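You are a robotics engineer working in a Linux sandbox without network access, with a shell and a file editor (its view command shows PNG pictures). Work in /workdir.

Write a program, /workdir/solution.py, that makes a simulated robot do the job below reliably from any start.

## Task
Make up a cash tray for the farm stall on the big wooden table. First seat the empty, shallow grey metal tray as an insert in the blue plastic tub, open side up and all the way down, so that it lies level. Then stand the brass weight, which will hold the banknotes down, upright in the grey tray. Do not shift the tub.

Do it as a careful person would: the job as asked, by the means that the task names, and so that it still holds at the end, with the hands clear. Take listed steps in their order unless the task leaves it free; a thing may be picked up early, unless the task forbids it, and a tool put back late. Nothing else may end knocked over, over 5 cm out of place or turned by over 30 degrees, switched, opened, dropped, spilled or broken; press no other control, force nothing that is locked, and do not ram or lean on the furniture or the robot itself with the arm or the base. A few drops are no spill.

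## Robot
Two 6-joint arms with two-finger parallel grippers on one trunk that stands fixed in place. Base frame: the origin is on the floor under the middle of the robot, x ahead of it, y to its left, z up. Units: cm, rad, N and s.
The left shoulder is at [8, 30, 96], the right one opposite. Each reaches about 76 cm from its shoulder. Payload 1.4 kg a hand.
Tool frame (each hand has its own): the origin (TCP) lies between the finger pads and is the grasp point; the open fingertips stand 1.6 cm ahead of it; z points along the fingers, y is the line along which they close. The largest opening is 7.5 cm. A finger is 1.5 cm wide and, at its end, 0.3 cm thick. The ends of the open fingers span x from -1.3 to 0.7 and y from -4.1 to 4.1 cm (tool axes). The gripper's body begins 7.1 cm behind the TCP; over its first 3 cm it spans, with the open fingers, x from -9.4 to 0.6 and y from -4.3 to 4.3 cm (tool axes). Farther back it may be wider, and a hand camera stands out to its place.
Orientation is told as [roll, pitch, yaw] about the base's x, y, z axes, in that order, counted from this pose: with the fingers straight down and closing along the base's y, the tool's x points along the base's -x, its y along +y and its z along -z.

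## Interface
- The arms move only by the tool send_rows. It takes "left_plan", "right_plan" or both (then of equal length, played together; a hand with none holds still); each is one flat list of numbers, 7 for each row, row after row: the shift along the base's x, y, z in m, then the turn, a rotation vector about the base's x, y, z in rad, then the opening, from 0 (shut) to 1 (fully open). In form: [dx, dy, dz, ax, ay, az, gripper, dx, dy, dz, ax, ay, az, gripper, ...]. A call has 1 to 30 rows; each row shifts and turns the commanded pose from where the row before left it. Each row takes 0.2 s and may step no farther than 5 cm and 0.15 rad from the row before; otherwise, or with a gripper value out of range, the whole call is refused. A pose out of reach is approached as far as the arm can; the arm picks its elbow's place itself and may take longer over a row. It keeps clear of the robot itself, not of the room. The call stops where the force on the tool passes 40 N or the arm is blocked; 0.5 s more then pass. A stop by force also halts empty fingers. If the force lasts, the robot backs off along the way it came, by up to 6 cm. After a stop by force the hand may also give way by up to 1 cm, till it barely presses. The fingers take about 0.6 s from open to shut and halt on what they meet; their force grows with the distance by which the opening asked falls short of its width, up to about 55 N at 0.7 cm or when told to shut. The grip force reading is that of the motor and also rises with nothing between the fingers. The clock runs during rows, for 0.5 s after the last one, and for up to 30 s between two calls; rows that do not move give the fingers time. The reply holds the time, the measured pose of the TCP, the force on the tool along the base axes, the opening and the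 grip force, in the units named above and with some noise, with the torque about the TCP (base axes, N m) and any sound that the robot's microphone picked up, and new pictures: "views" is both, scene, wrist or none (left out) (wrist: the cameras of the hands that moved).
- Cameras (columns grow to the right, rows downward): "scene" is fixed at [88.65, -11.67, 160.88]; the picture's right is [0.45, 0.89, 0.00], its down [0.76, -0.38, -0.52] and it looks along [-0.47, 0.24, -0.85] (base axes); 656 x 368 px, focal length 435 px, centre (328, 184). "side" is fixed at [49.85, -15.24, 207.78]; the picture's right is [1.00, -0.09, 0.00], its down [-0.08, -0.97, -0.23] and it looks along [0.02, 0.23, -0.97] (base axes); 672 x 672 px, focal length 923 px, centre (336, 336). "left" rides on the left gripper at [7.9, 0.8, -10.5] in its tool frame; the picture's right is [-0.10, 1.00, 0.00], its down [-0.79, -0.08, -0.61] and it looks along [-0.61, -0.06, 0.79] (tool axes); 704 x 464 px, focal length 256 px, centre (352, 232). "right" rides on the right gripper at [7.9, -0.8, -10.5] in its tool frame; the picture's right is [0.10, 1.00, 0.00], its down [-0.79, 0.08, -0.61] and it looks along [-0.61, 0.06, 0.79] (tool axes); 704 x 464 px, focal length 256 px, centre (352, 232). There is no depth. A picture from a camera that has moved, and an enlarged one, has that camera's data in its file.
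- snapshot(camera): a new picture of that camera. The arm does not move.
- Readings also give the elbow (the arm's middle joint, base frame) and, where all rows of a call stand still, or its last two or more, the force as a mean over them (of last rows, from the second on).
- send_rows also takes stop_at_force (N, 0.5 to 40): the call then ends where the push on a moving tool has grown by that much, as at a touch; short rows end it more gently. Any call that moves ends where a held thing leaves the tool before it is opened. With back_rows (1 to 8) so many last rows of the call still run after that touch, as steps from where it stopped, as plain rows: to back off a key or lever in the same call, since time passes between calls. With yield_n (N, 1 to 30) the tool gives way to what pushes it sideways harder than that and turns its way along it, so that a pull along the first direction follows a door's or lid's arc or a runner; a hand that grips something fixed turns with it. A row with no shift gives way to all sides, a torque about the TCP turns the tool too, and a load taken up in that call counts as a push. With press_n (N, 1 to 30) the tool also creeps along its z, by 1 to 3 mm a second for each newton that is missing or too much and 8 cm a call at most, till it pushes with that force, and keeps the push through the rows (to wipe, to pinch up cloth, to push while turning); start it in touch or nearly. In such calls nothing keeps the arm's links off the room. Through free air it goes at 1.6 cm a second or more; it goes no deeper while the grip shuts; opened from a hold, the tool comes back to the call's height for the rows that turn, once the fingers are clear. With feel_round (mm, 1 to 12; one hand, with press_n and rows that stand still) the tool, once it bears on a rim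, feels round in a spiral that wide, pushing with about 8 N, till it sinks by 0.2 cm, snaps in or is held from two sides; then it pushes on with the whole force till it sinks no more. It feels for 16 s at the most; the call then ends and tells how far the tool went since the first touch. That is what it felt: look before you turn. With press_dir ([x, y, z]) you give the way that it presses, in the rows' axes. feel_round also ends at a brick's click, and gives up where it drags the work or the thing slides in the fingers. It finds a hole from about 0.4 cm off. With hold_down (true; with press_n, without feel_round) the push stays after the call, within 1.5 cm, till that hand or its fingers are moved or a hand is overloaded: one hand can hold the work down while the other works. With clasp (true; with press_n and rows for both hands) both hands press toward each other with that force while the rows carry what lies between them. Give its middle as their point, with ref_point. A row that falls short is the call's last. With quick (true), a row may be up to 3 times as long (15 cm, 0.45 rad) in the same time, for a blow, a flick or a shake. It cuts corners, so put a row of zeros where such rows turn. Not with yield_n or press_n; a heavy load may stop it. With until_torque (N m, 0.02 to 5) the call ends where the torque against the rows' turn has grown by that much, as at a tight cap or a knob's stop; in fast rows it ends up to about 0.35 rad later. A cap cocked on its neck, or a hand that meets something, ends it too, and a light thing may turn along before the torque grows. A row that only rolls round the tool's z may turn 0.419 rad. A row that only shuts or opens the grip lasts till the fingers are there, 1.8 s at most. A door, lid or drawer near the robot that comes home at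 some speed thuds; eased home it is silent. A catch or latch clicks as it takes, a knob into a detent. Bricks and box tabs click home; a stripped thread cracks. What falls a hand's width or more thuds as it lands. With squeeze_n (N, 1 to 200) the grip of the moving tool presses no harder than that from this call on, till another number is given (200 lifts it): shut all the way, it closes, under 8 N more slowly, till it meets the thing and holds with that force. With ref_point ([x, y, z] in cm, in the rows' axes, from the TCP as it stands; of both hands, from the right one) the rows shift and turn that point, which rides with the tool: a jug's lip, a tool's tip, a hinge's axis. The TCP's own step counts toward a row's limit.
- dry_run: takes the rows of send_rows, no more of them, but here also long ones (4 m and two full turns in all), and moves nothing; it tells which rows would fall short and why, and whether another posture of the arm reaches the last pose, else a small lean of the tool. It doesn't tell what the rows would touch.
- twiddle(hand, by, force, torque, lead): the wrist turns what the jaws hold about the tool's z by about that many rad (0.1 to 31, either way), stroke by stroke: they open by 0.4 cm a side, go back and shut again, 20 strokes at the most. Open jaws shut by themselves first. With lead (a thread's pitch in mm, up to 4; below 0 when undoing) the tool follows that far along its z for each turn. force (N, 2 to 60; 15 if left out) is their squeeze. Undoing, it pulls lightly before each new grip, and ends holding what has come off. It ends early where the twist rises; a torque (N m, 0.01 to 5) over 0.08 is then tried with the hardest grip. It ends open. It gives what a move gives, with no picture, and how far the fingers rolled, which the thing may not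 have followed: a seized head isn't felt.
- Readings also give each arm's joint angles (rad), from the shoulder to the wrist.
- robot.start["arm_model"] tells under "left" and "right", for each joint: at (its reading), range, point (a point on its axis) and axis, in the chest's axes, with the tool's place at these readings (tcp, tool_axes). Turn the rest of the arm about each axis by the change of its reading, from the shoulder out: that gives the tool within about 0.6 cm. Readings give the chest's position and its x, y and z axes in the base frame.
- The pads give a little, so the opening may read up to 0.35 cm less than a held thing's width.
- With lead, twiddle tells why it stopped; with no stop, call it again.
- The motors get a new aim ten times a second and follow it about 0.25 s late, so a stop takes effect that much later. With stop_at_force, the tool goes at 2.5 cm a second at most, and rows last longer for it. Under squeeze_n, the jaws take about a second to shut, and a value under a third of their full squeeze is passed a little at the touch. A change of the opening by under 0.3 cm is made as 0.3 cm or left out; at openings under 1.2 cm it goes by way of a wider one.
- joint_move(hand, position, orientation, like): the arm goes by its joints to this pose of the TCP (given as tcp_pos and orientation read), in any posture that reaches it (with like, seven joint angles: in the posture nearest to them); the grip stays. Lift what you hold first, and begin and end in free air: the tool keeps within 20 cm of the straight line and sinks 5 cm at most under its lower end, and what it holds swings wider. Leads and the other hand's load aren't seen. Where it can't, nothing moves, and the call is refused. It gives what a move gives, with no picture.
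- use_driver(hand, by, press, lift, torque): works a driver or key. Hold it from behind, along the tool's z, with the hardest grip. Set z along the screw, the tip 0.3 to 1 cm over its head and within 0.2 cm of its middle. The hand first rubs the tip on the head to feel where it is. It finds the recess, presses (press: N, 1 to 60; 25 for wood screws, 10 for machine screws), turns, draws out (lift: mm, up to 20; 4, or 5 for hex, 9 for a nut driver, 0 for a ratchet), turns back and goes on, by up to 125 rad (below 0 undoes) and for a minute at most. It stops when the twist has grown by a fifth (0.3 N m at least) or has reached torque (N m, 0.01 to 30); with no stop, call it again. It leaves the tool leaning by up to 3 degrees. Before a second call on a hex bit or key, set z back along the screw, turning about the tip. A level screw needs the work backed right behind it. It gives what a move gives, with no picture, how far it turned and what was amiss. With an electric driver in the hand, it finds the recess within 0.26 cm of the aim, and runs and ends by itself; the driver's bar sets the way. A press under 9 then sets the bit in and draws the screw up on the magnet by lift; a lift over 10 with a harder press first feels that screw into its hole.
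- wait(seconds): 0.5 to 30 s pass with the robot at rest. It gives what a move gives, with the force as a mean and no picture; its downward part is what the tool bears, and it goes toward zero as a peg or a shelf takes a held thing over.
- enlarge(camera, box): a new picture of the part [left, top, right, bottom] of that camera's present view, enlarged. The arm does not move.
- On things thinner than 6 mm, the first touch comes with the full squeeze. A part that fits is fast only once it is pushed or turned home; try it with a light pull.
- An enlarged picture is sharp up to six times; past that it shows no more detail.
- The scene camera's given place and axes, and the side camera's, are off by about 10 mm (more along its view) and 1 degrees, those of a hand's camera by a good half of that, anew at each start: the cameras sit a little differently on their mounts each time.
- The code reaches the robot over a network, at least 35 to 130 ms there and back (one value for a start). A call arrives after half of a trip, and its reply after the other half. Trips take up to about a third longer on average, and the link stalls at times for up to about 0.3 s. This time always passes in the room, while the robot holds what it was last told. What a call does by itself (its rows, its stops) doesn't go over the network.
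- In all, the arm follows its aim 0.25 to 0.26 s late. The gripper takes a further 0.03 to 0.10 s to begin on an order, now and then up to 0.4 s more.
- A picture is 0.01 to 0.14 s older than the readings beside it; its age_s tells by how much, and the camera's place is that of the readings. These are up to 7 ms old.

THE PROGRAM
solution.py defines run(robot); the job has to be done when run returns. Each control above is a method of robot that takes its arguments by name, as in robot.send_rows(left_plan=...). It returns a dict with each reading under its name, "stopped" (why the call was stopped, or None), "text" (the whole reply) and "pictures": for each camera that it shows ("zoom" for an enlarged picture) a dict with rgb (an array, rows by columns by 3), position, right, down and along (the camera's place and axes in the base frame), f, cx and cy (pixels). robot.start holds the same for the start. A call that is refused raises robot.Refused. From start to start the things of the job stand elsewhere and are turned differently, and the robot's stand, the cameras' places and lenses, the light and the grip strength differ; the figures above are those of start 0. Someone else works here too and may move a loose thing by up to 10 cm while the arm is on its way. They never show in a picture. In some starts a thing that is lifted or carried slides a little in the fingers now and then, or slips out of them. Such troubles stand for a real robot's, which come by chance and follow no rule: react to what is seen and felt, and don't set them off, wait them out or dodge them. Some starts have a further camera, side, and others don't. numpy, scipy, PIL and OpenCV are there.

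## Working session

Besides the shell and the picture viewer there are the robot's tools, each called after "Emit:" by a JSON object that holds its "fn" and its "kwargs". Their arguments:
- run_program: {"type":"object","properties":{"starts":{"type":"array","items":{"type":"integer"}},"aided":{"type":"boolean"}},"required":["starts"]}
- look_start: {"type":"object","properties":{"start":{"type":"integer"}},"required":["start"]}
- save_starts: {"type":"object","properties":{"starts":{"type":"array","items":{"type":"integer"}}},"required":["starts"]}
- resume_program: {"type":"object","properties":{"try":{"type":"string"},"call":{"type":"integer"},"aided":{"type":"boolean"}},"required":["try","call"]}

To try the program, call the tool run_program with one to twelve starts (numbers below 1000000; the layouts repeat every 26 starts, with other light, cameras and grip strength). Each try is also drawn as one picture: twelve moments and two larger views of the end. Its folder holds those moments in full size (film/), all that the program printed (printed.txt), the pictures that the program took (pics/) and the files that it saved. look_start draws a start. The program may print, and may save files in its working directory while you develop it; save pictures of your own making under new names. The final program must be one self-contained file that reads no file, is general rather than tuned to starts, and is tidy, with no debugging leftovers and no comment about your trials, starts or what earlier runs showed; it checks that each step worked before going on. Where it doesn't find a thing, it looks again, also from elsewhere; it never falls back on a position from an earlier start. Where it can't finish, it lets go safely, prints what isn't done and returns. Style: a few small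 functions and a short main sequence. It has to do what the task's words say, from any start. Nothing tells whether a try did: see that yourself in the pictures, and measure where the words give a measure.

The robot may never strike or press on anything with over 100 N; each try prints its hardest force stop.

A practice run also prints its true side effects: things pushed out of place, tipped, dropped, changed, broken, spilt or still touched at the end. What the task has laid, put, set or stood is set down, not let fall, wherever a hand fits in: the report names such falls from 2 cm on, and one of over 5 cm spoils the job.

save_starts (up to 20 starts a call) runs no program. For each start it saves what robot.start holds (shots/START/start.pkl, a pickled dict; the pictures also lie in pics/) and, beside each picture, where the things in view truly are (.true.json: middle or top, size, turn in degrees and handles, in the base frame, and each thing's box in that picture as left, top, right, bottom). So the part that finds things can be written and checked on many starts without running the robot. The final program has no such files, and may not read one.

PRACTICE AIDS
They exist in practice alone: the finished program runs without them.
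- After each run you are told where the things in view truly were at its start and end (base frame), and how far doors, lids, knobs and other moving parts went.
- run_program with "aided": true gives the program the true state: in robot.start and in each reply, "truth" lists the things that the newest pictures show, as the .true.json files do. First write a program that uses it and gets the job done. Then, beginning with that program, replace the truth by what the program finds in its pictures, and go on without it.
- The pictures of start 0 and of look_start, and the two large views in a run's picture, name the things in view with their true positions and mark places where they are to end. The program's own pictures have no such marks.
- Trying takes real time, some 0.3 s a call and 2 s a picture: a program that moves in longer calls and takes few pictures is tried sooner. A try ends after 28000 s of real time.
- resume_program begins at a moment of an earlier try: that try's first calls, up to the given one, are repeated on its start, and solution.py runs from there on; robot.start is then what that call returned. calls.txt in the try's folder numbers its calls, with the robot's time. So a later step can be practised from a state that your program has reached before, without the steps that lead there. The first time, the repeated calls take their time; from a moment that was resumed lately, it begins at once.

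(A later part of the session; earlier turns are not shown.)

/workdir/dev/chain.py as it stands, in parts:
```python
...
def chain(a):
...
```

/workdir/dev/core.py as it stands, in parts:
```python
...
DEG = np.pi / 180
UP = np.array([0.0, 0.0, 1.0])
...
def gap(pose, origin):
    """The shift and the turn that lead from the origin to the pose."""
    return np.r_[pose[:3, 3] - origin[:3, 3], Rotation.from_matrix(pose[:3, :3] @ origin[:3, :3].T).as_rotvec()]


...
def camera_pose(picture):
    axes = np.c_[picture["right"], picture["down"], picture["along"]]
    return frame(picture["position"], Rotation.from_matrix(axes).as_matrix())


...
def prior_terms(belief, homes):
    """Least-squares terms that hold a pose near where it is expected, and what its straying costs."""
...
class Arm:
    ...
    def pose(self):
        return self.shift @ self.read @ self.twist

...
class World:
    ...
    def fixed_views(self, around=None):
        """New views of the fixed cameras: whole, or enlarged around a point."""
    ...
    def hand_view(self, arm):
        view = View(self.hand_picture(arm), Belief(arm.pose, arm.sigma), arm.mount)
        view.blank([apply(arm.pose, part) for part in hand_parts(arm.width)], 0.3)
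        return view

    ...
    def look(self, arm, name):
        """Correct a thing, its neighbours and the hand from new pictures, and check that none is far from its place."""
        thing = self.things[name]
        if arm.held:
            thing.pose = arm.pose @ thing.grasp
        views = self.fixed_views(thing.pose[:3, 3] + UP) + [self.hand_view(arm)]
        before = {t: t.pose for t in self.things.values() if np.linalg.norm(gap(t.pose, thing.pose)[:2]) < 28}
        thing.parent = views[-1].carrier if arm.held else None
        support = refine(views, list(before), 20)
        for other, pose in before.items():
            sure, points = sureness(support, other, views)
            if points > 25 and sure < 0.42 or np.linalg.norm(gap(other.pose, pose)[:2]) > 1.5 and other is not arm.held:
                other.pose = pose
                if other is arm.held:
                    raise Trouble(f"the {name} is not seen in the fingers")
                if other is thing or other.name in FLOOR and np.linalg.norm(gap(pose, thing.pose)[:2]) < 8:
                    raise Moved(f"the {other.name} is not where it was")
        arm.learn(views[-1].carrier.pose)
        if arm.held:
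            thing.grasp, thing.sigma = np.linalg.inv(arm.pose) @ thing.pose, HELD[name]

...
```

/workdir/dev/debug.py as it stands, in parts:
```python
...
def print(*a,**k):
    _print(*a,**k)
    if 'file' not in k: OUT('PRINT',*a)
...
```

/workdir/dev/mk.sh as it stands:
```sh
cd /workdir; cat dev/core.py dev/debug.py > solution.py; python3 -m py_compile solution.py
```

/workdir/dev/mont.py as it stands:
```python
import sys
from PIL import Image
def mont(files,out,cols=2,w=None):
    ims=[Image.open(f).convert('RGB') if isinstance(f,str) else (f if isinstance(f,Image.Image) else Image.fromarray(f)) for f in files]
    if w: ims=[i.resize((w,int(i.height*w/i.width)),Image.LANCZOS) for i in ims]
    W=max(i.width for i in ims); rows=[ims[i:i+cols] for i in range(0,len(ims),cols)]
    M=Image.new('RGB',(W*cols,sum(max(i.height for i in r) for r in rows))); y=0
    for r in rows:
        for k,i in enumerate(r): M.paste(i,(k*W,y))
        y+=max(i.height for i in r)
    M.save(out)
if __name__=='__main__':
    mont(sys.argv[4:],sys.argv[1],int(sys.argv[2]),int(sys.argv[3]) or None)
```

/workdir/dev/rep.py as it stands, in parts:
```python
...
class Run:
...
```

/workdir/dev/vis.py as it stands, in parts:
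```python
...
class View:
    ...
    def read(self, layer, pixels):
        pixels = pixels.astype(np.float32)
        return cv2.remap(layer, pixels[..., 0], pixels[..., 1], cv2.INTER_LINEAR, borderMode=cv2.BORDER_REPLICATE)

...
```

View /workdir/m.png

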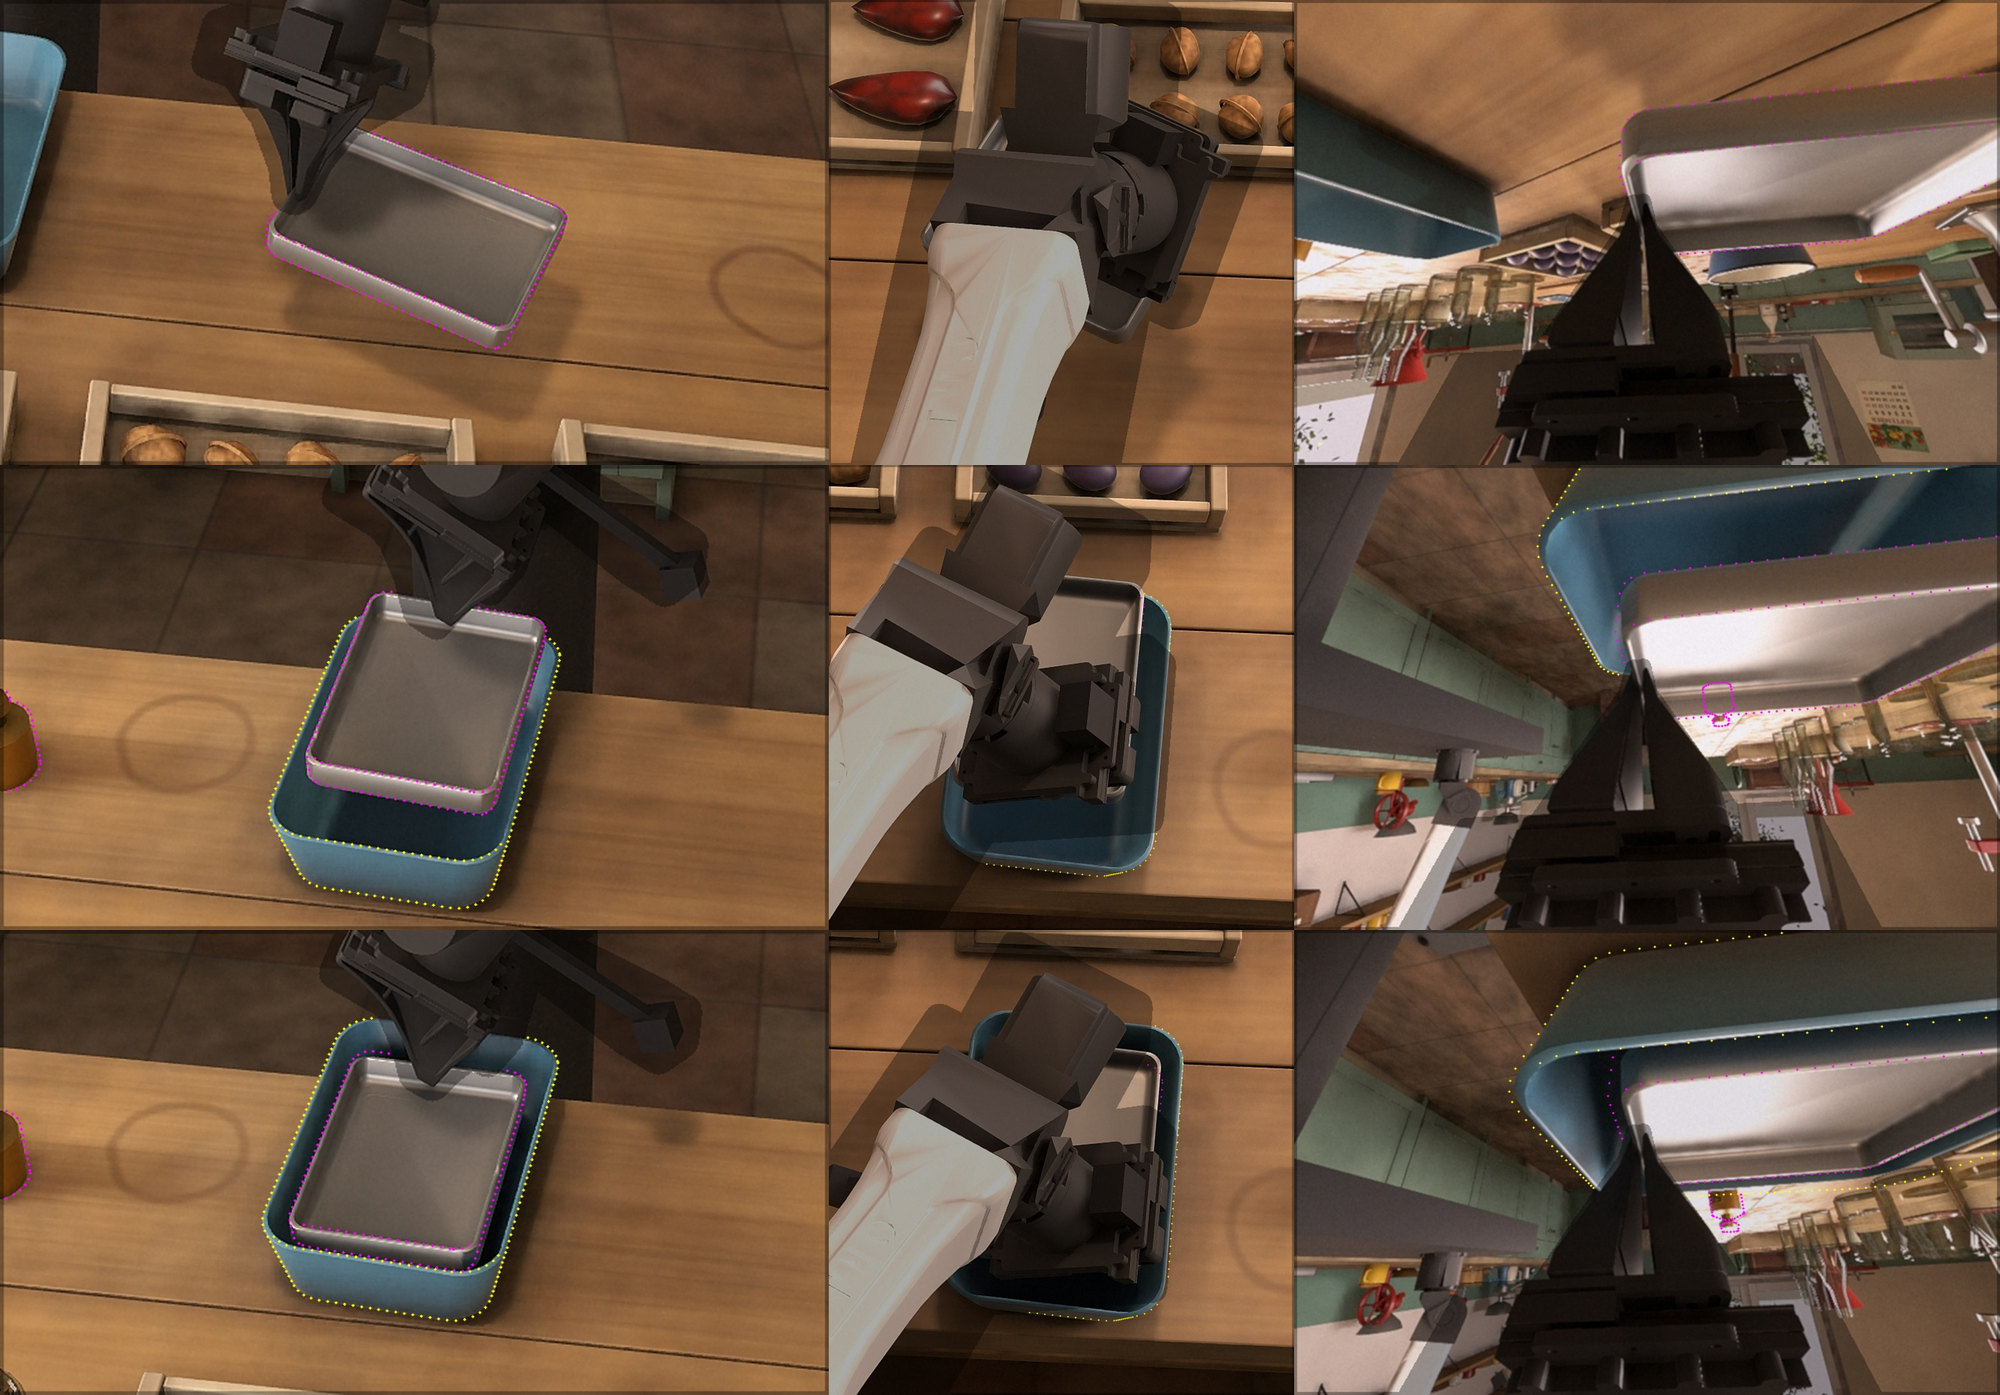

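```bash
cd /workdir; cat > dev/t.py <<'E'
from chain import *
_s=core.settle
def st(views,things,homes):
    sc,sup=_s(views,things,homes)
    t=[t for t in things if t.name=='tray'][0]; h=views[-1].carrier
    if VERB:
        g=np.linalg.inv(h.pose)@t.pose@np.linalg.inv(homes[t])@homes[h]
        print(round(sc,1),'grasp',gap(g,np.eye(4))[:3].round(2),(gap(g,np.eye(4))[3:]/DEG).round(1),'hand',gap(h.pose,homes[h])[:3].round(2),(gap(h.pose,homes[h])[3:]/DEG).round(1),[round(float((v-0.3).sum())) for v in sup.values()],[round(prior_terms(b,homes)[1],1) for b in (h,t)])
    return sc,sup
core.settle=st; VERB=True
R=chain(('runs/011_start35','tray',('scene','side'),[5,6,7]))
E
export OMP_NUM_THREADS=1 OPENBLAS_NUM_THREADS=1; python dev/t.py | tail -42
```

```text
92.7 grasp [-0.02 -0.06  0.01] [0.6 0.2 0.2] hand [ 0.05 -0.06 -0.05] [0.1 0.3 0.1] [63, 30] [np.float64(0.1), np.float64(0.0)]
92.7 grasp [-0.02 -0.06  0.01] [0.6 0.2 0.2] hand [ 0.05 -0.06 -0.05] [0.1 0.3 0.1] [63, 30] [np.float64(0.1), np.float64(0.0)]
97.0 grasp [-0.  0.  0.] [-0.   0.1  0.1] hand [ 0.05  0.02 -0.07] [-0.2 -0.   0.1] [65, 32] [np.float64(0.1), np.float64(0.0)]
97.0 grasp [-0.  0.  0.] [-0.   0.1  0.1] hand [ 0.05  0.02 -0.07] [-0.2 -0.   0.1] [65, 32] [np.float64(0.1), np.float64(0.0)]
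97.0 grasp [-0.  0.  0.] [-0.   0.1  0.1] hand [ 0.05  0.02 -0.07] [-0.2 -0.   0.1] [65, 32] [np.float64(0.1), np.float64(0.0)]
97.0 grasp [-0.  0.  0.] [-0.   0.1  0.1] hand [ 0.05  0.02 -0.07] [-0.2 -0.   0.1] [65, 32] [np.float64(0.1), np.float64(0.0)]
97.0 grasp [-0.  0.  0.] [-0.   0.1  0.1] hand [ 0.05  0.02 -0.07] [-0.2 -0.   0.1] [65, 32] [np.float64(0.1), np.float64(0.0)]
97.0 grasp [-0.  0.  0.] [-0.   0.1  0.1] hand [ 0.05  0.02 -0.07] [-0.2 -0.   0.1] [65, 32] [np.float64(0.1), np.float64(0.0)]
97.0 grasp [-0.  0.  0.] [-0.   0.1  0.1] hand [ 0.05  0.02 -0.07] [-0.2 -0.   0.1] [65, 32] [np.float64(0.1), np.float64(0.0)]
97.0 grasp [-0.  0.  0.] [-0.   0.1  0.1] hand [ 0.05  0.02 -0.07] [-0.2 -0.   0.1] [65, 32] [np.float64(0.1), np.float64(0.0)]
97.0 grasp [-0.  0.  0.] [-0.   0.1  0.1] hand [ 0.05  0.02 -0.07] [-0.2 -0.   0.1] [65, 32] [np.float64(0.1), np.float64(0.0)]
97.0 grasp [-0.  0.  0.] [-0.   0.1  0.1] hand [ 0.05  0.02 -0.07] [-0.2 -0.   0.1] [65, 32] [np.float64(0.1), np.float64(0.0)]
97.0 grasp [-0.  0.  0.] [-0.   0.1  0.1] hand [ 0.05  0.02 -0.07] [-0.2 -0.   0.1] [65, 32] [np.float64(0.1), np.float64(0.0)]
97.0 grasp [-0.  0.  0.] [-0.   0.1  0.1] hand [ 0.05  0.02 -0.07] [-0.2 -0.   0.1] [65, 32] [np.float64(0.1), np.float64(0.0)]
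97.0 grasp [-0.  0.  0.] [-0.   0.1  0.1] hand [ 0.05  0.02 -0.07] [-0.2 -0.   0.1] [65, 32] [np.float64(0.1), np.float64(0.0)]
97.0 grasp [-0.  0.  0.] [-0.   0.1  0.1] hand [ 0.05  0.02 -0.07] [-0.2 -0.   0.1] [65, 32] [np.float64(0.1), np.float64(0.0)]
97.0 grasp [-0.  0.  0.] [-0.   0.1  0.1] hand [ 0.05  0.02 -0.07] [-0.2 -0.   0.1] [65, 32] [np.float64(0.1), np.float64(0.0)]
97.0 grasp [-0.  0.  0.] [-0.   0.1  0.1] hand [ 0.05  0.02 -0.07] [-0.2 -0.   0.1] [65, 32] [np.float64(0.1), np.float64(0.0)]
97.0 grasp [-0.  0.  0.] [-0.   0.1  0.1] hand [ 0.05  0.02 -0.07] [-0.2 -0.   0.1] [65, 32] [np.float64(0.1), np.float64(0.0)]
97.0 grasp [-0.  0.  0.] [-0.   0.1  0.1] hand [ 0.05  0.02 -0.07] [-0.2 -0.   0.1] [65, 32] [np.float64(0.1), np.float64(0.0)]
97.0 grasp [-0.  0.  0.] [-0.   0.1  0.1] hand [ 0.05  0.02 -0.07] [-0.2 -0.   0.1] [65, 32] [np.float64(0.1), np.float64(0.0)]
97.0 grasp [-0.  0.  0.] [-0.   0.1  0.1] hand [ 0.05  0.02 -0.07] [-0.2 -0.   0.1] [65, 32] [np.float64(0.1), np.float64(0.0)]
229.4 grasp [0.01 0.01 0.  ] [-0.2 -0.1  0. ] hand [-0.12  0.95 -0.14] [-2.   2.2 -0.1] [90, 47, 13, 22, 3, 32, 31, -6] [np.float64(1.5), np.float64(0.1)]
232.0 grasp [0.01 0.01 0.  ] [-0.2  0.   0. ] hand [-0.12  0.95 -0.14] [-2.5  2.1  0.1] [90, 47, 13, 21, 3, 33, 31, -4] [np.float64(1.6), np.float64(0.1)]
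232.0 grasp [0.01 0.01 0.  ] [-0.2  0.   0. ] hand [-0.12  0.95 -0.14] [-2.5  2.2  0.1] [90, 47, 13, 21, 3, 33, 30, -4] [np.float64(1.6), np.float64(0.1)]
229.5 grasp [0.01 0.01 0.  ] [-0.2 -0.1  0. ] hand [-0.1   0.96 -0.13] [-2.   2.2 -0.1] [90, 47, 13, 22, 3, 32, 31, -6] [np.float64(1.5), np.float64(0.1)]
232.0 grasp [0.01 0.01 0.  ] [-0.2  0.   0. ] hand [-0.12  0.95 -0.14] [-2.5  2.2  0.1] [90, 47, 13, 21, 3, 33, 30, -4] [np.float64(1.6), np.float64(0.1)]
231.8 grasp [0.01 0.01 0.  ] [-0.2  0.   0. ] hand [-0.12  0.95 -0.14] [-2.5  2.1  0.1] [90, 47, 13, 21, 3, 33, 30, -4] [np.float64(1.6), np.float64(0.1)]
232.0 grasp [0.01 0.01 0.  ] [-0.2  0.   0. ] hand [-0.12  0.95 -0.14] [-2.5  2.2  0.1] [90, 47, 13, 21, 3, 33, 30, -4] [np.float64(1.6), np.float64(0.1)]
228.8 grasp [0.01 0.01 0.  ] [-0.2 -0.1  0.1] hand [-0.1   0.93 -0.12] [-2.2  2.2  0.3] [90, 47, 13, 21, 3, 33, 30, -7] [np.float64(1.5), np.float64(0.1)]
232.0 grasp [0.01 0.01 0.  ] [-0.2  0.   0. ] hand [-0.12  0.95 -0.14] [-2.5  2.1  0.1] [90, 47, 13, 21, 3, 33, 30, -4] [np.float64(1.6), np.float64(0.1)]
231.3 grasp [0.01 0.01 0.  ] [-0.2 -0.   0. ] hand [-0.11  0.94 -0.14] [-2.5  2.2  0.1] [90, 47, 13, 21, 3, 33, 30, -5] [np.float64(1.6), np.float64(0.1)]
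232.0 grasp [0.01 0.01 0.  ] [-0.2  0.   0. ] hand [-0.12  0.95 -0.14] [-2.5  2.1  0.1] [90, 47, 13, 21, 3, 33, 30, -4] [np.float64(1.6), np.float64(0.1)]
232.0 grasp [0.01 0.01 0.  ] [-0.2  0.   0. ] hand [-0.12  0.95 -0.14] [-2.5  2.2  0.1] [90, 47, 13, 21, 3, 33, 31, -4] [np.float64(1.6), np.float64(0.1)]
232.0 grasp [0.01 0.01 0.  ] [-0.2  0.   0. ] hand [-0.12  0.95 -0.14] [-2.5  2.2  0.1] [90, 47, 13, 21, 3, 33, 30, -4] [np.float64(1.6), np.float64(0.1)]
231.3 grasp [0.01 0.01 0.  ] [-0.2 -0.   0. ] hand [-0.11  0.94 -0.14] [-2.5  2.1  0.1] [90, 47, 13, 21, 3, 33, 30, -5] [np.float64(1.6), np.float64(0.1)]
232.0 grasp [0.01 0.01 0.  ] [-0.2  0.   0. ] hand [-0.12  0.95 -0.14] [-2.5  2.1  0.1] [90, 47, 13, 21, 3, 33, 30, -4] [np.float64(1.6), np.float64(0.1)]
229.3 grasp [0.01 0.01 0.  ] [-0.2 -0.1  0. ] hand [-0.11  0.94 -0.13] [-2.3  2.2  0.2] [90, 47, 13, 21, 3, 33, 30, -6] [np.float64(1.5), np.float64(0.1)]
232.0 grasp [0.01 0.01 0.  ] [-0.2  0.   0. ] hand [-0.12  0.95 -0.14] [-2.5  2.2  0.1] [90, 47, 13, 21, 3, 33, 30, -4] [np.float64(1.6), np.float64(0.1)]
231.9 grasp [0.01 0.01 0.  ] [-0.2  0.   0. ] hand [-0.12  0.95 -0.14] [-2.5  2.2  0.1] [90, 47, 13, 21, 3, 33, 31, -4] [np.float64(1.6), np.float64(0.1)]
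232.1 grasp [0.01 0.01 0.  ] [-0.2  0.   0. ] hand [-0.12  0.95 -0.14] [-2.5  2.2  0. ] [90, 47, 13, 21, 3, 33, 31, -4] [np.float64(1.6), np.float64(0.1)]
226.4 grasp [0.01 0.01 0.  ] [-0.2 -0.2  0. ] hand [-0.11  0.95 -0.13] [-1.6  2.2 -0.1] [90, 47, 13, 22, 3, 30, 30, -7] [np.float64(1.4), np.float64(0.1)]
```

```bash
cd /workdir; export OMP_NUM_THREADS=1 OPENBLAS_NUM_THREADS=1; python dev/t.py | head -21; python - <<'E'
from PIL import Image
a=[Image.open(f'/tmp/ov{n}.jpg') for n in (5,6,7)]
W=a[0].width
out=Image.new('RGB',(1800,900))
for i,im in enumerate(a):
    w=im.width; out.paste(im.crop((w-1062+420,100,w-1062+720,550)).resize((600,900),Image.BICUBIC),(600*i,0))
out.save('m.png')
E
```

```text
92.7 grasp [-0.02 -0.06  0.01] [0.6 0.2 0.2] hand [ 0.05 -0.06 -0.05] [0.1 0.3 0.1] [63, 30] [np.float64(0.1), np.float64(0.0)]
92.7 grasp [-0.02 -0.06  0.01] [0.6 0.2 0.2] hand [ 0.05 -0.06 -0.05] [0.1 0.3 0.1] [63, 30] [np.float64(0.1), np.float64(0.0)]
92.6 grasp [-0.02 -0.06  0.01] [0.6 0.2 0.2] hand [ 0.05 -0.06 -0.05] [0.  0.3 0.1] [63, 30] [np.float64(0.1), np.float64(0.0)]
92.6 grasp [-0.02 -0.06  0.01] [0.6 0.2 0.2] hand [ 0.05 -0.06 -0.05] [0.  0.3 0.1] [63, 30] [np.float64(0.1), np.float64(0.0)]
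92.7 grasp [-0.02 -0.06  0.01] [0.6 0.2 0.2] hand [ 0.05 -0.06 -0.05] [0.1 0.3 0.1] [63, 30] [np.float64(0.1), np.float64(0.0)]
92.6 grasp [-0.02 -0.06  0.01] [0.6 0.2 0.2] hand [ 0.05 -0.06 -0.05] [0.  0.3 0.1] [63, 30] [np.float64(0.1), np.float64(0.0)]
92.7 grasp [-0.02 -0.06  0.01] [0.6 0.2 0.2] hand [ 0.05 -0.06 -0.05] [0.1 0.3 0.1] [63, 30] [np.float64(0.1), np.float64(0.0)]
92.7 grasp [-0.02 -0.06  0.01] [0.6 0.2 0.2] hand [ 0.05 -0.06 -0.05] [0.1 0.3 0.1] [63, 30] [np.float64(0.1), np.float64(0.0)]
92.4 grasp [-0.02 -0.06  0.01] [0.6 0.2 0.2] hand [ 0.05 -0.07 -0.05] [0.  0.3 0.1] [63, 30] [np.float64(0.1), np.float64(0.0)]
92.7 grasp [-0.02 -0.06  0.01] [0.6 0.2 0.2] hand [ 0.05 -0.06 -0.05] [0.1 0.3 0.1] [63, 30] [np.float64(0.1), np.float64(0.0)]
92.7 grasp [-0.02 -0.06  0.01] [0.6 0.2 0.2] hand [ 0.05 -0.06 -0.05] [0.1 0.3 0.1] [63, 30] [np.float64(0.1), np.float64(0.0)]
92.6 grasp [-0.02 -0.06  0.01] [0.6 0.2 0.2] hand [ 0.05 -0.06 -0.05] [0.  0.3 0.1] [63, 30] [np.float64(0.1), np.float64(0.0)]
48.6 grasp [-0.24 -0.1  -0.1 ] [-0.9 -0.4  2.7] hand [ 0.1  -0.01 -0.1 ] [-0.4  0.6 -0.2] [56, -6] [np.float64(0.4), np.float64(0.7)]
92.6 grasp [-0.02 -0.06  0.01] [0.6 0.2 0.2] hand [ 0.05 -0.06 -0.05] [0.  0.3 0.1] [63, 30] [np.float64(0.1), np.float64(0.0)]
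92.7 grasp [-0.02 -0.06  0.01] [0.6 0.2 0.2] hand [ 0.05 -0.06 -0.05] [0.1 0.3 0.1] [63, 30] [np.float64(0.1), np.float64(0.0)]
92.6 grasp [-0.02 -0.06  0.01] [0.6 0.2 0.2] hand [ 0.05 -0.06 -0.05] [0.  0.3 0.1] [63, 30] [np.float64(0.1), np.float64(0.0)]
92.6 grasp [-0.02 -0.06  0.01] [0.6 0.2 0.2] hand [ 0.05 -0.06 -0.05] [0.  0.3 0.1] [63, 30] [np.float64(0.1), np.float64(0.0)]
92.6 grasp [-0.02 -0.06  0.01] [0.6 0.2 0.2] hand [ 0.05 -0.06 -0.05] [0.  0.3 0.1] [63, 30] [np.float64(0.1), np.float64(0.0)]
92.7 grasp [-0.02 -0.06  0.01] [0.6 0.2 0.2] hand [ 0.05 -0.06 -0.05] [0.1 0.3 0.1] [63, 30] [np.float64(0.1), np.float64(0.0)]
92.7 grasp [-0.02 -0.06  0.01] [0.6 0.2 0.2] hand [ 0.05 -0.06 -0.05] [0.1 0.3 0.1] [63, 30] [np.float64(0.1), np.float64(0.0)]
97.0 grasp [-0.  0.  0.] [-0.   0.1  0.1] hand [ 0.05  0.02 -0.07] [-0.2 -0.   0.1] [65, 32] [np.float64(0.1), np.float64(0.0)]Exception ignored on flushing sys.stdout:
BrokenPipeError: [Errno 32] Broken pipe
```

View /workdir/m.png

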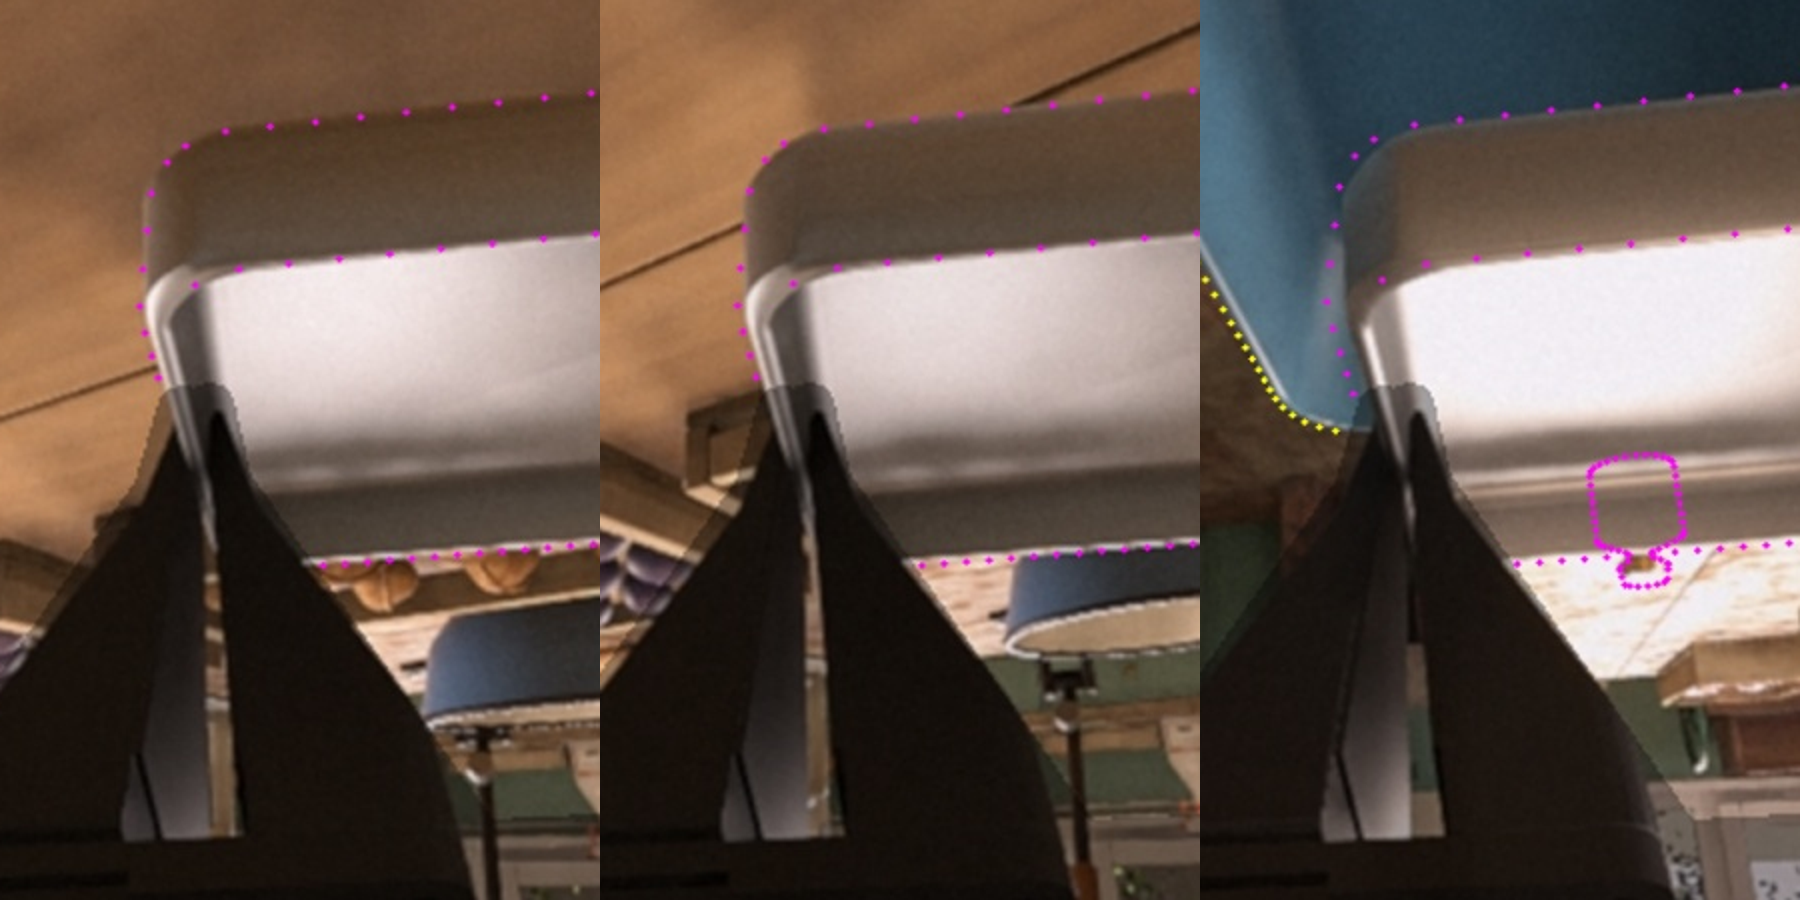

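```bash
cd /workdir; cat > dev/t.py <<'E'
from rep import *
D=[]
for p in sorted(glob.glob('runs/011*')):
    r=Run(p)
    for n,(i,st,arm,name,a,k) in enumerate(r.looks):
        d=st['arms'][arm=='right']; j=i
        while r.log[j][1].get('camera')!=arm: j+=1
        pic=r.log[j][2]['pictures'][arm]
        g=gap(camera_pose(pic)@np.linalg.inv(d['given_mount']),d['read'])
        D.append((np.linalg.norm(g[:3]),np.linalg.norm(g[3:])/DEG,d['held'] is not None,r.log[j][2].get('clock',0)-r.log[i-1][2].get('clock',0)))
        if D[-1][0]>0.3: print(p,n,g[:3].round(2),d['held'],D[-1][3])
D=np.array(D); print(np.percentile(D[:,0],[50,75,90,99]),np.percentile(D[:,1],[50,75,90,99]))
print(r.log[j][2].keys(), r.log[j][2]['text'], pic.keys()); print(r.log[j-1][2].keys())
E
python dev/t.py
```

```text
[0.0754665  0.1017182  0.13725835 0.20246752] [0.11116764 0.14058857 0.16843779 0.2887447 ]
dict_keys(['stopped', 'text', 'taken', 'truth', 'pictures']) taken dict_keys(['position', 'right', 'down', 'along', 'f', 'cx', 'cy', 'age_s', 'rgb'])
dict_keys(['stopped', 'text', '3.41 times; it has an f, cx and cy of its own', 'truth', 'pictures'])
```

```bash
cd /workdir; python - <<'E'
s=open('dev/core.py').read()
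a='''        if arm.held:
            thing.pose = arm.pose @ thing.grasp
        views = self.fixed_views(thing.pose[:3, 3] + UP) + [self.hand_view(arm)]
'''
b='''        views = self.fixed_views((arm.pose if arm.held else thing.pose)[:3, 3]) + [self.hand_view(arm)]
        if arm.held:
            thing.pose = arm.pose @ thing.grasp
'''
b='''        views = self.fixed_views((arm.pose @ thing.grasp if arm.held else thing.pose)[:3, 3] + UP) + [self.hand_view(arm)]
        if arm.held:
            thing.pose = arm.pose @ thing.grasp
'''
assert a in s
open('dev/core.py','w').write(s.replace(a,b))
E
export OMP_NUM_THREADS=1 OPENBLAS_NUM_THREADS=1; time python dev/chain.py tray scene,side; time python dev/chain.py tray scene
```

```text
011_start30 15 z=80.4 [-1.83  0.93  0.04 -0.34  1.85] [0.63, 0.67, 0.0] the tub is not where it was
011_start30 21 z=87.7 [0.31 0.26 0.27 0.42 0.95] [0.68, 0.56, 0.57] 
lifted 80 mean [ 0.05 -0.26  0.01  0.03 -0.13] rms [0.16 0.27 0.10 0.51 0.69] max [0.35 0.52 0.27 1.68 1.70]
over 50 mean [ 0.02 -0.01 -0.02  0.04 -0.11] rms [0.08 0.07 0.14 0.43 0.70] max [0.31 0.26 0.39 1.01 1.95]
in 45 mean [ 0.03 -0.02  0.07  0.16 -0.44] rms [0.07 0.07 0.13 0.47 1.07] max [0.24 0.14 0.32 1.14 2.42]
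011_start27 10 z=85.6 [-0.24 -0.03 -0.39  0.73  1.23] [0.54, 0.6] 
011_start30 15 z=80.6 [-1.74  0.97  0.15  0.04  1.74] [0.68, 0.0] the tub is not where it was
011_start30 21 z=87.6 [0.34 0.32 0.23 0.55 1.36] [0.68, 0.58] 
lifted 80 mean [ 0.10 -0.26  0.12  0.04 -0.05] rms [0.20 0.31 0.16 0.60 0.60] max [0.38 0.72 0.40 1.94 1.60]
over 49 mean [ 0.06 -0.01  0.02  0.27 -0.03] rms [0.14 0.13 0.16 0.58 0.76] max [0.34 0.33 0.39 1.58 1.91]
in 46 mean [ 0.01 -0.02  0.07  0.28 -0.45] rms [0.13 0.11 0.13 0.56 1.26] max [0.33 0.31 0.32 1.57 3.92]
real	3m26.649s
user	6m13.794s
sys	0m0.713s

real	2m33.427s
user	4m37.777s
sys	0m0.756s
```

```bash
cd /workdir; export OMP_NUM_THREADS=1 OPENBLAS_NUM_THREADS=1; time python dev/chain.py weight scene,side; time python dev/chain.py weight scene; cat dev/tplan.py dev/tdet.py
```

```text
010_start12 25 z=87.8 [  0.49   0.19  -0.06 -67.12  -0.69] [0.24, 0.0, 0.67] 
010_start12 26 z=86.3 [  0.48   0.15  -0.01 -67.37  -0.69] [0.15, 0.0, 0.67] 
010_start12 27 z=83.8 [  0.49   0.01  -0.03 -67.53  -1.19] [0.0, 0.0, 0.64] 
010_start12 28 z=81.9 [  0.59   0.05  -0.09 -67.56  -0.40] [0.0, 0.0, 0.69] 
010_start7 21 z=81.8 [  0.37   0.28  -0.11 -79.83  -1.27] [0.0, 0.0, 0.56] 
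011_start26 27 z=85.7 [  0.53   0.62   0.24 -23.91   0.29] [0.0, 0.18, 0.42] the weight is not seen in the fingers
011_start26 28 z=83.2 [  0.41   0.70   0.24 -23.97  -0.38] [0.0, 0.1, 0.43] the weight is not seen in the fingers
011_start26 29 z=81.5 [  0.47   0.73   0.21 -23.60  -0.51] [0.0, 0.11, 0.41] the weight is not seen in the fingers
011_start26 36 z=88.8 [ -0.08  -0.03   0.48 -26.90   0.49] [0.53, 0.0, 0.38] 
011_start26 37 z=86.7 [ -0.18  -0.13   0.40 -26.99  -0.39] [0.14, 0.0, 0.34] the weight is not seen in the fingers
011_start26 38 z=84.0 [ -0.10  -0.08   0.37 -26.97  -0.20] [0.06, 0.0, 0.34] the weight is not seen in the fingers
011_start26 39 z=82.5 [ -0.08  -0.05   0.33 -27.00  -0.39] [0.06, 0.0, 0.28] the weight is not seen in the fingers
011_start31 20 z=81.5 [ 0.25 -0.03  0.07 27.26 -1.34] [0.11, 0.0, 0.46] the weight is not seen in the fingers
011_start37 42 z=88.0 [ 0.29 -0.03  0.37 75.15 -3.61] [0.56, 0.0, 0.45] 
011_start37 44 z=83.9 [ 0.43 -0.05  0.52 74.54 -5.47] [0.6, 0.0, 0.5] 
011_start37 45 z=82.3 [ 0.48  0.02  0.54 74.58 -5.56] [0.53, 0.0, 0.5] 
lifted 56 mean [ 0.10  0.08  0.11  0.70 -0.53] rms [ 0.20  0.19  0.14 49.42  1.06] max [ 0.53  0.73  0.33 82.74  2.52]
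over 36 mean [ 0.16  0.04  0.01 -3.12 -0.49] rms [ 0.23  0.12  0.14 55.03  1.16] max [ 0.49  0.23  0.48 82.48  3.83]
in 35 mean [ 0.19  0.04 -0.00 -2.82 -0.77] rms [ 0.25  0.10  0.17 55.86  1.53] max [ 0.59  0.28  0.54 82.80  5.56]
010_start12 25 z=87.8 [  0.48   0.19  -0.06 -67.21  -0.68] [0.29, 0.67] 
010_start12 26 z=86.3 [  0.47   0.14  -0.01 -67.49  -0.66] [0.15, 0.67] 
010_start12 27 z=83.8 [  0.49  -0.01  -0.05 -67.62  -1.10] [0.0, 0.63] 
010_start12 28 z=81.9 [  0.59   0.02  -0.09 -67.68  -0.32] [0.0, 0.69] 
010_start7 21 z=81.8 [  0.43   0.20  -0.11 -79.54  -1.20] [0.0, 0.56] 
011_start26 27 z=85.7 [  0.65   0.47   0.20 -23.77   0.21] [0.0, 0.41] the weight is not seen in the fingers
011_start26 36 z=88.8 [ -0.13  -0.11   0.49 -26.62   0.36] [0.68, 0.38] 
011_start26 37 z=86.8 [ -0.22  -0.24   0.40 -26.76  -0.20] [0.24, 0.34] the weight is not seen in the fingers
011_start26 38 z=84.0 [ -0.14  -0.19   0.38 -26.70  -0.20] [0.2, 0.31] the weight is not seen in the fingers
011_start26 39 z=82.5 [ -0.13  -0.16   0.33 -26.73  -0.34] [0.08, 0.28] the weight is not seen in the fingers
011_start37 42 z=88.0 [ 0.28  0.02  0.37 75.03 -3.75] [0.47, 0.45] 
011_start37 44 z=83.9 [ 0.42 -0.05  0.51 74.39 -5.51] [0.59, 0.5] 
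011_start37 45 z=82.3 [ 0.47  0.04  0.53 74.47 -5.57] [0.5, 0.51] 
lifted 56 mean [ 0.11  0.07  0.10  0.71 -0.54] rms [ 0.22  0.15  0.14 49.42  1.07] max [ 0.65  0.47  0.33 82.67  2.54]
over 36 mean [ 0.16  0.05  0.01 -3.10 -0.50] rms [ 0.23  0.13  0.14 55.02  1.18] max [ 0.48  0.24  0.49 82.54  3.89]
in 35 mean [ 0.18  0.05 -0.01 -2.83 -0.76] rms [ 0.25  0.12  0.17 55.83  1.52] max [ 0.59  0.21  0.53 82.82  5.57]
from data import *
import kin
def desc(w,name,plan):
    t=w.things[name]; tool=t.pose@plan.take; p=plan.arm.polar(tool)
    return f"{plan.arm.name} r={p[1]:.1f} yaw={np.degrees(p[3]):.0f} lean={np.degrees(p[4]):.0f} tilt={np.degrees(p[5]):.0f} m={plan.arm.margin(tool):.1f}"
def sim(w,name):
    out=[]
    for hop in range(3):
        t0=time.time()
        try: plan=plan_move(w,name)
        except Trouble as e: out.append('FAIL'); break
        t=w.things[name]; arm=plan.arm; d=desc(w,name,plan)
        t.grasp=np.linalg.inv(plan.take); arm.held=t; t1=time.time()
        try: p2=plan_move(w,name)
        except Trouble as e: out.append('FAIL2'); arm.held=None; break
        arm.held=None
        t.pose=w.things[GOES_IN[name]].pose@p2.rest; d2=desc(w,name,plan)
        tool=t.pose@plan.take
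        room=min(distance_to(o,apply(tool,hand_skin(opening_at(w,name,t.pose)))).min() for o in w.things.values() if o is not t)
        t.pose=frame(t.pose[:3,3],turn(np.arctan2(t.pose[1,0],t.pose[0,0])*UP)); w.set_down(name)
        out.append(f"{d} -> {d2} room={room:.1f} at {t.pose[:2,3].round()} tcp {plan.take[:3,3].round(1)} ({t1-t0:.1f}s,{time.time()-t1:.1f}s)")
        if w.in_place(name): break
    return out
if __name__=='__main__':
  for s in range(13):
    r=Fake(s); w=World(r)
    for n in SHAPES: w.find(n)
    w.calibrate()
    print(s,{n:(gap(t.pose,r.truth[n])[:2].round(1).tolist()) for n,t in w.things.items()})
    for name in('tray','weight'):
        for l in sim(w,name): print('   ',name,l)
from data import *
st={n:[] for n in SHAPES}; fl={n:[] for n in SHAPES}
for s in SHOTS:
    r=Fake(s); w=World(r); views=w.fixed_views()
    for cam,v in zip(w.cameras,views):
        for n in SHAPES:
            ok=[]
            for pose,lk in guesses(v,n):
                t=Belief(pose,[1,1,0.7,DEG,DEG,5*DEG],n); su=sureness(refine([v],[t],4),t,[v])
                e=np.linalg.norm(gap(t.pose,r.truth[n])[:2])
                if e<5.5 and (n=='weight' or abs(yawerr(t.pose,r.truth[n]))<6): ok.append((lk,su,e,s))
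                else: fl[n].append((round(float(lk),2),round(float(su),2),s,cam,t.pose[:2,3].round().tolist()))
            if not ok: print('miss',s,cam,n)
            else: st[n].append(max(ok,key=lambda o:o[0]+o[1]))
for n in SHAPES:
    print(n,np.percentile(st[n],[0,5,50,100],axis=0).round(2).T.tolist()[:3]); print('  false',sorted(fl[n],key=lambda x:-x[0]-x[1])[:5]); print('  weakest',np.round(sorted(st[n],key=lambda x:x[0]+x[1])[:5],2).tolist())
real	2m33.717s
user	4m52.131s
sys	0m0.689s

real	1m51.080s
user	3m31.182s
sys	0m0.621s
```

```bash
cd /workdir; export OMP_NUM_THREADS=1 OPENBLAS_NUM_THREADS=1; grep -A3 -E "LOOK (24|25|26|27|28|34|35|36|37) " runs/011_start26/out.txt | grep -E "LOOK|  weight|grasp" | cut -c1-170; python dev/chain.py weight scene,side runs/011_start26 24 25 26 27 34 35 36 37; python dev/mont.py m.png 1 2000 /tmp/ov26.jpg /tmp/ov27.jpg /tmp/ov36.jpg /tmp/ov37.jpg
```

```text
 LOOK 24 call 225 t=258.0 cpu 1.6 right tub:0.00/0.85/0.80 tray:0.19/0.45/0.00 weight:0.00/0.00/0.69 hand+[-0.06 -0.06 -0.07][-0.1 -0.2 0.1] w=4.22
      weight [63.33 -7.14 83.56] yaw 0.3 tilt 0.3 | err [0.23 0.08 0.11] yaw -24.7 T tilt 1
      grasp [-0.09 -0.07 -0.26][0.2 0.4 -0.0]
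 LOOK 25 call 231 t=263.2 cpu 1.8 right tub:0.02/0.83/0.81 tray:0.00/0.08/0.71 weight:0.00/0.00/0.63 hand+[0.02 0.06 -0.11][0.1 0.3 -0.3] w=4.22
      weight [63.43 -6.99 87.87] yaw -0.5 tilt 0.5 | err [0.26 0.10 0.02] yaw -25.5 T tilt 1
      grasp [-0.06 -0.08 -0.27][0.2 0.5 0.1]
 LOOK 26 call 237 t=269.8 cpu 2.2 right tub:0.74/0.87/0.78 tray:0.72/0.53/0.52 weight:0.00/0.47/0.63 hand+[-0.08 -0.03 0.09][-0.3 0.3 -0.8] w=4.22
      weight [53.91 -3.01 88.57] yaw 11.5 tilt 0.4 | err [0.10 0.18 0.12] yaw -25.5 T tilt 2
      grasp [-0.03 -0.05 -0.28][0.1 0.5 0.2]
 LOOK 27 call 242 t=274.4 cpu 2.1 right tub:0.76/0.86/0.75 tray:0.66/0.56/0.68 weight:0.00/0.06/0.52 hand+[-0.03 -0.03 0.02][0.0 0.1 0.2] w=4.12
      weight [53.72 -3.17 85.49] yaw 11.5 tilt 0.4 | err [0.41 0.41 0.04] yaw -24.5 T tilt 0
      grasp [0.18 0.04 -0.03][0.1 0.6 0.2]
 LOOK 28 call 246 t=278.1 cpu 1.8 right tub:0.74/0.85/0.72 tray:0.54/0.53/0.00 weight:0.00/0.00/0.68 hand+[-0.01 -0.10 -0.07][0.0 0.2 0.1] w=4.12
      weight [53.55 -3.36 82.98] yaw 11.1 tilt 0.3 | err [0.16 0.24 0.03] yaw -24.9 T tilt 1
      grasp [0.38 0.16 -0.09][-0.0 0.7 0.2]
 LOOK 34 call 289 t=328.3 cpu 2.0 left tub:0.75/0.85/0.71 tray:0.53/0.49/0.40 weight:0.48/0.00/0.67 hand+[0.02 0.03 -0.10][-0.3 0.5 0.2] w=4.22
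      weight [52.98 -3.42 83.37] yaw 10.8 tilt 0.7 | err [-0.09 -0.11 0.22] yaw -24.2 T tilt 0
      grasp [-0.14 0.18 -0.25][0.1 0.4 -0.2]
 LOOK 35 call 294 t=333.1 cpu 2.1 left tub:0.78/0.86/0.68 tray:0.57/0.50/0.63 weight:0.59/0.00/0.67 hand+[0.04 -0.08 0.05][-0.1 0.1 0.0] w=4.22
      weight [53.24 -3.76 87.95] yaw 10.4 tilt 0.3 | err [-0.14 -0.06 0.20] yaw -24.6 T tilt 1
      grasp [-0.15 0.18 -0.23][-0.0 0.4 -0.2]
 LOOK 36 call 300 t=340.1 cpu 2.6 left tub:0.81/0.92/0.73 tray:0.56/0.62/0.64 weight:0.71/0.00/0.63 hand+[-0.02 -0.54 0.14][-2.2 0.1 0.5] w=4.22
      weight [61.59 13.80 88.34] yaw 5.4 tilt 2.5 | err [-0.03 0.12 -0.01] yaw -27.6 T tilt 2
      grasp [-0.03 0.07 0.35][-0.1 0.3 -0.1]
 LOOK 37 call 306 t=346.0 cpu 2.7 left tub:0.80/0.89/0.72 tray:0.57/0.61/0.54 weight:0.51/0.00/0.59 hand+[0.33 -0.17 0.10][0.3 0.3 -0.1] w=4.22
      weight [61.83 14.48 86.31] yaw 5.4 tilt 0.7 | err [-0.06 0.05 -0.04] yaw -27.6 T tilt 1
      grasp [0.14 -0.07 0.34][-0.2 0.4 -0.2]
011_start26 24 z=83.6 [  0.20   0.12   0.11 -24.50  -0.67] [0.0, 0.0, 0.69] 
011_start26 25 z=87.9 [  0.25   0.16   0.01 -25.21  -0.53] [0.0, 0.0, 0.62] 
011_start26 26 z=88.6 [  0.03   0.28   0.12 -24.77  -1.75] [0.0, 0.48, 0.63] 
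011_start26 27 z=85.7 [  0.53   0.62   0.24 -23.91   0.29] [0.0, 0.18, 0.42] the weight is not seen in the fingers
011_start26 34 z=83.4 [ -0.16  -0.03   0.22 -23.54   0.64] [0.47, 0.0, 0.67] 
011_start26 35 z=88.0 [ -0.20   0.00   0.21 -24.07  -0.71] [0.58, 0.0, 0.66] 
011_start26 36 z=88.8 [ -0.08  -0.03   0.48 -26.90   0.49] [0.53, 0.0, 0.38] 
011_start26 37 z=86.7 [ -0.18  -0.13   0.40 -26.99  -0.39] [0.14, 0.0, 0.34] the weight is not seen in the fingers
lifted 6 mean [  0.11   0.19   0.15 -24.33  -0.45] rms [ 0.27  0.29  0.17 24.34  0.89] max [ 0.53  0.62  0.24 25.21  1.75]
over 2 mean [ -0.13  -0.08   0.44 -26.95   0.05] rms [ 0.14  0.10  0.44 26.95  0.45] max [ 0.18  0.13  0.48 26.99  0.49]
```

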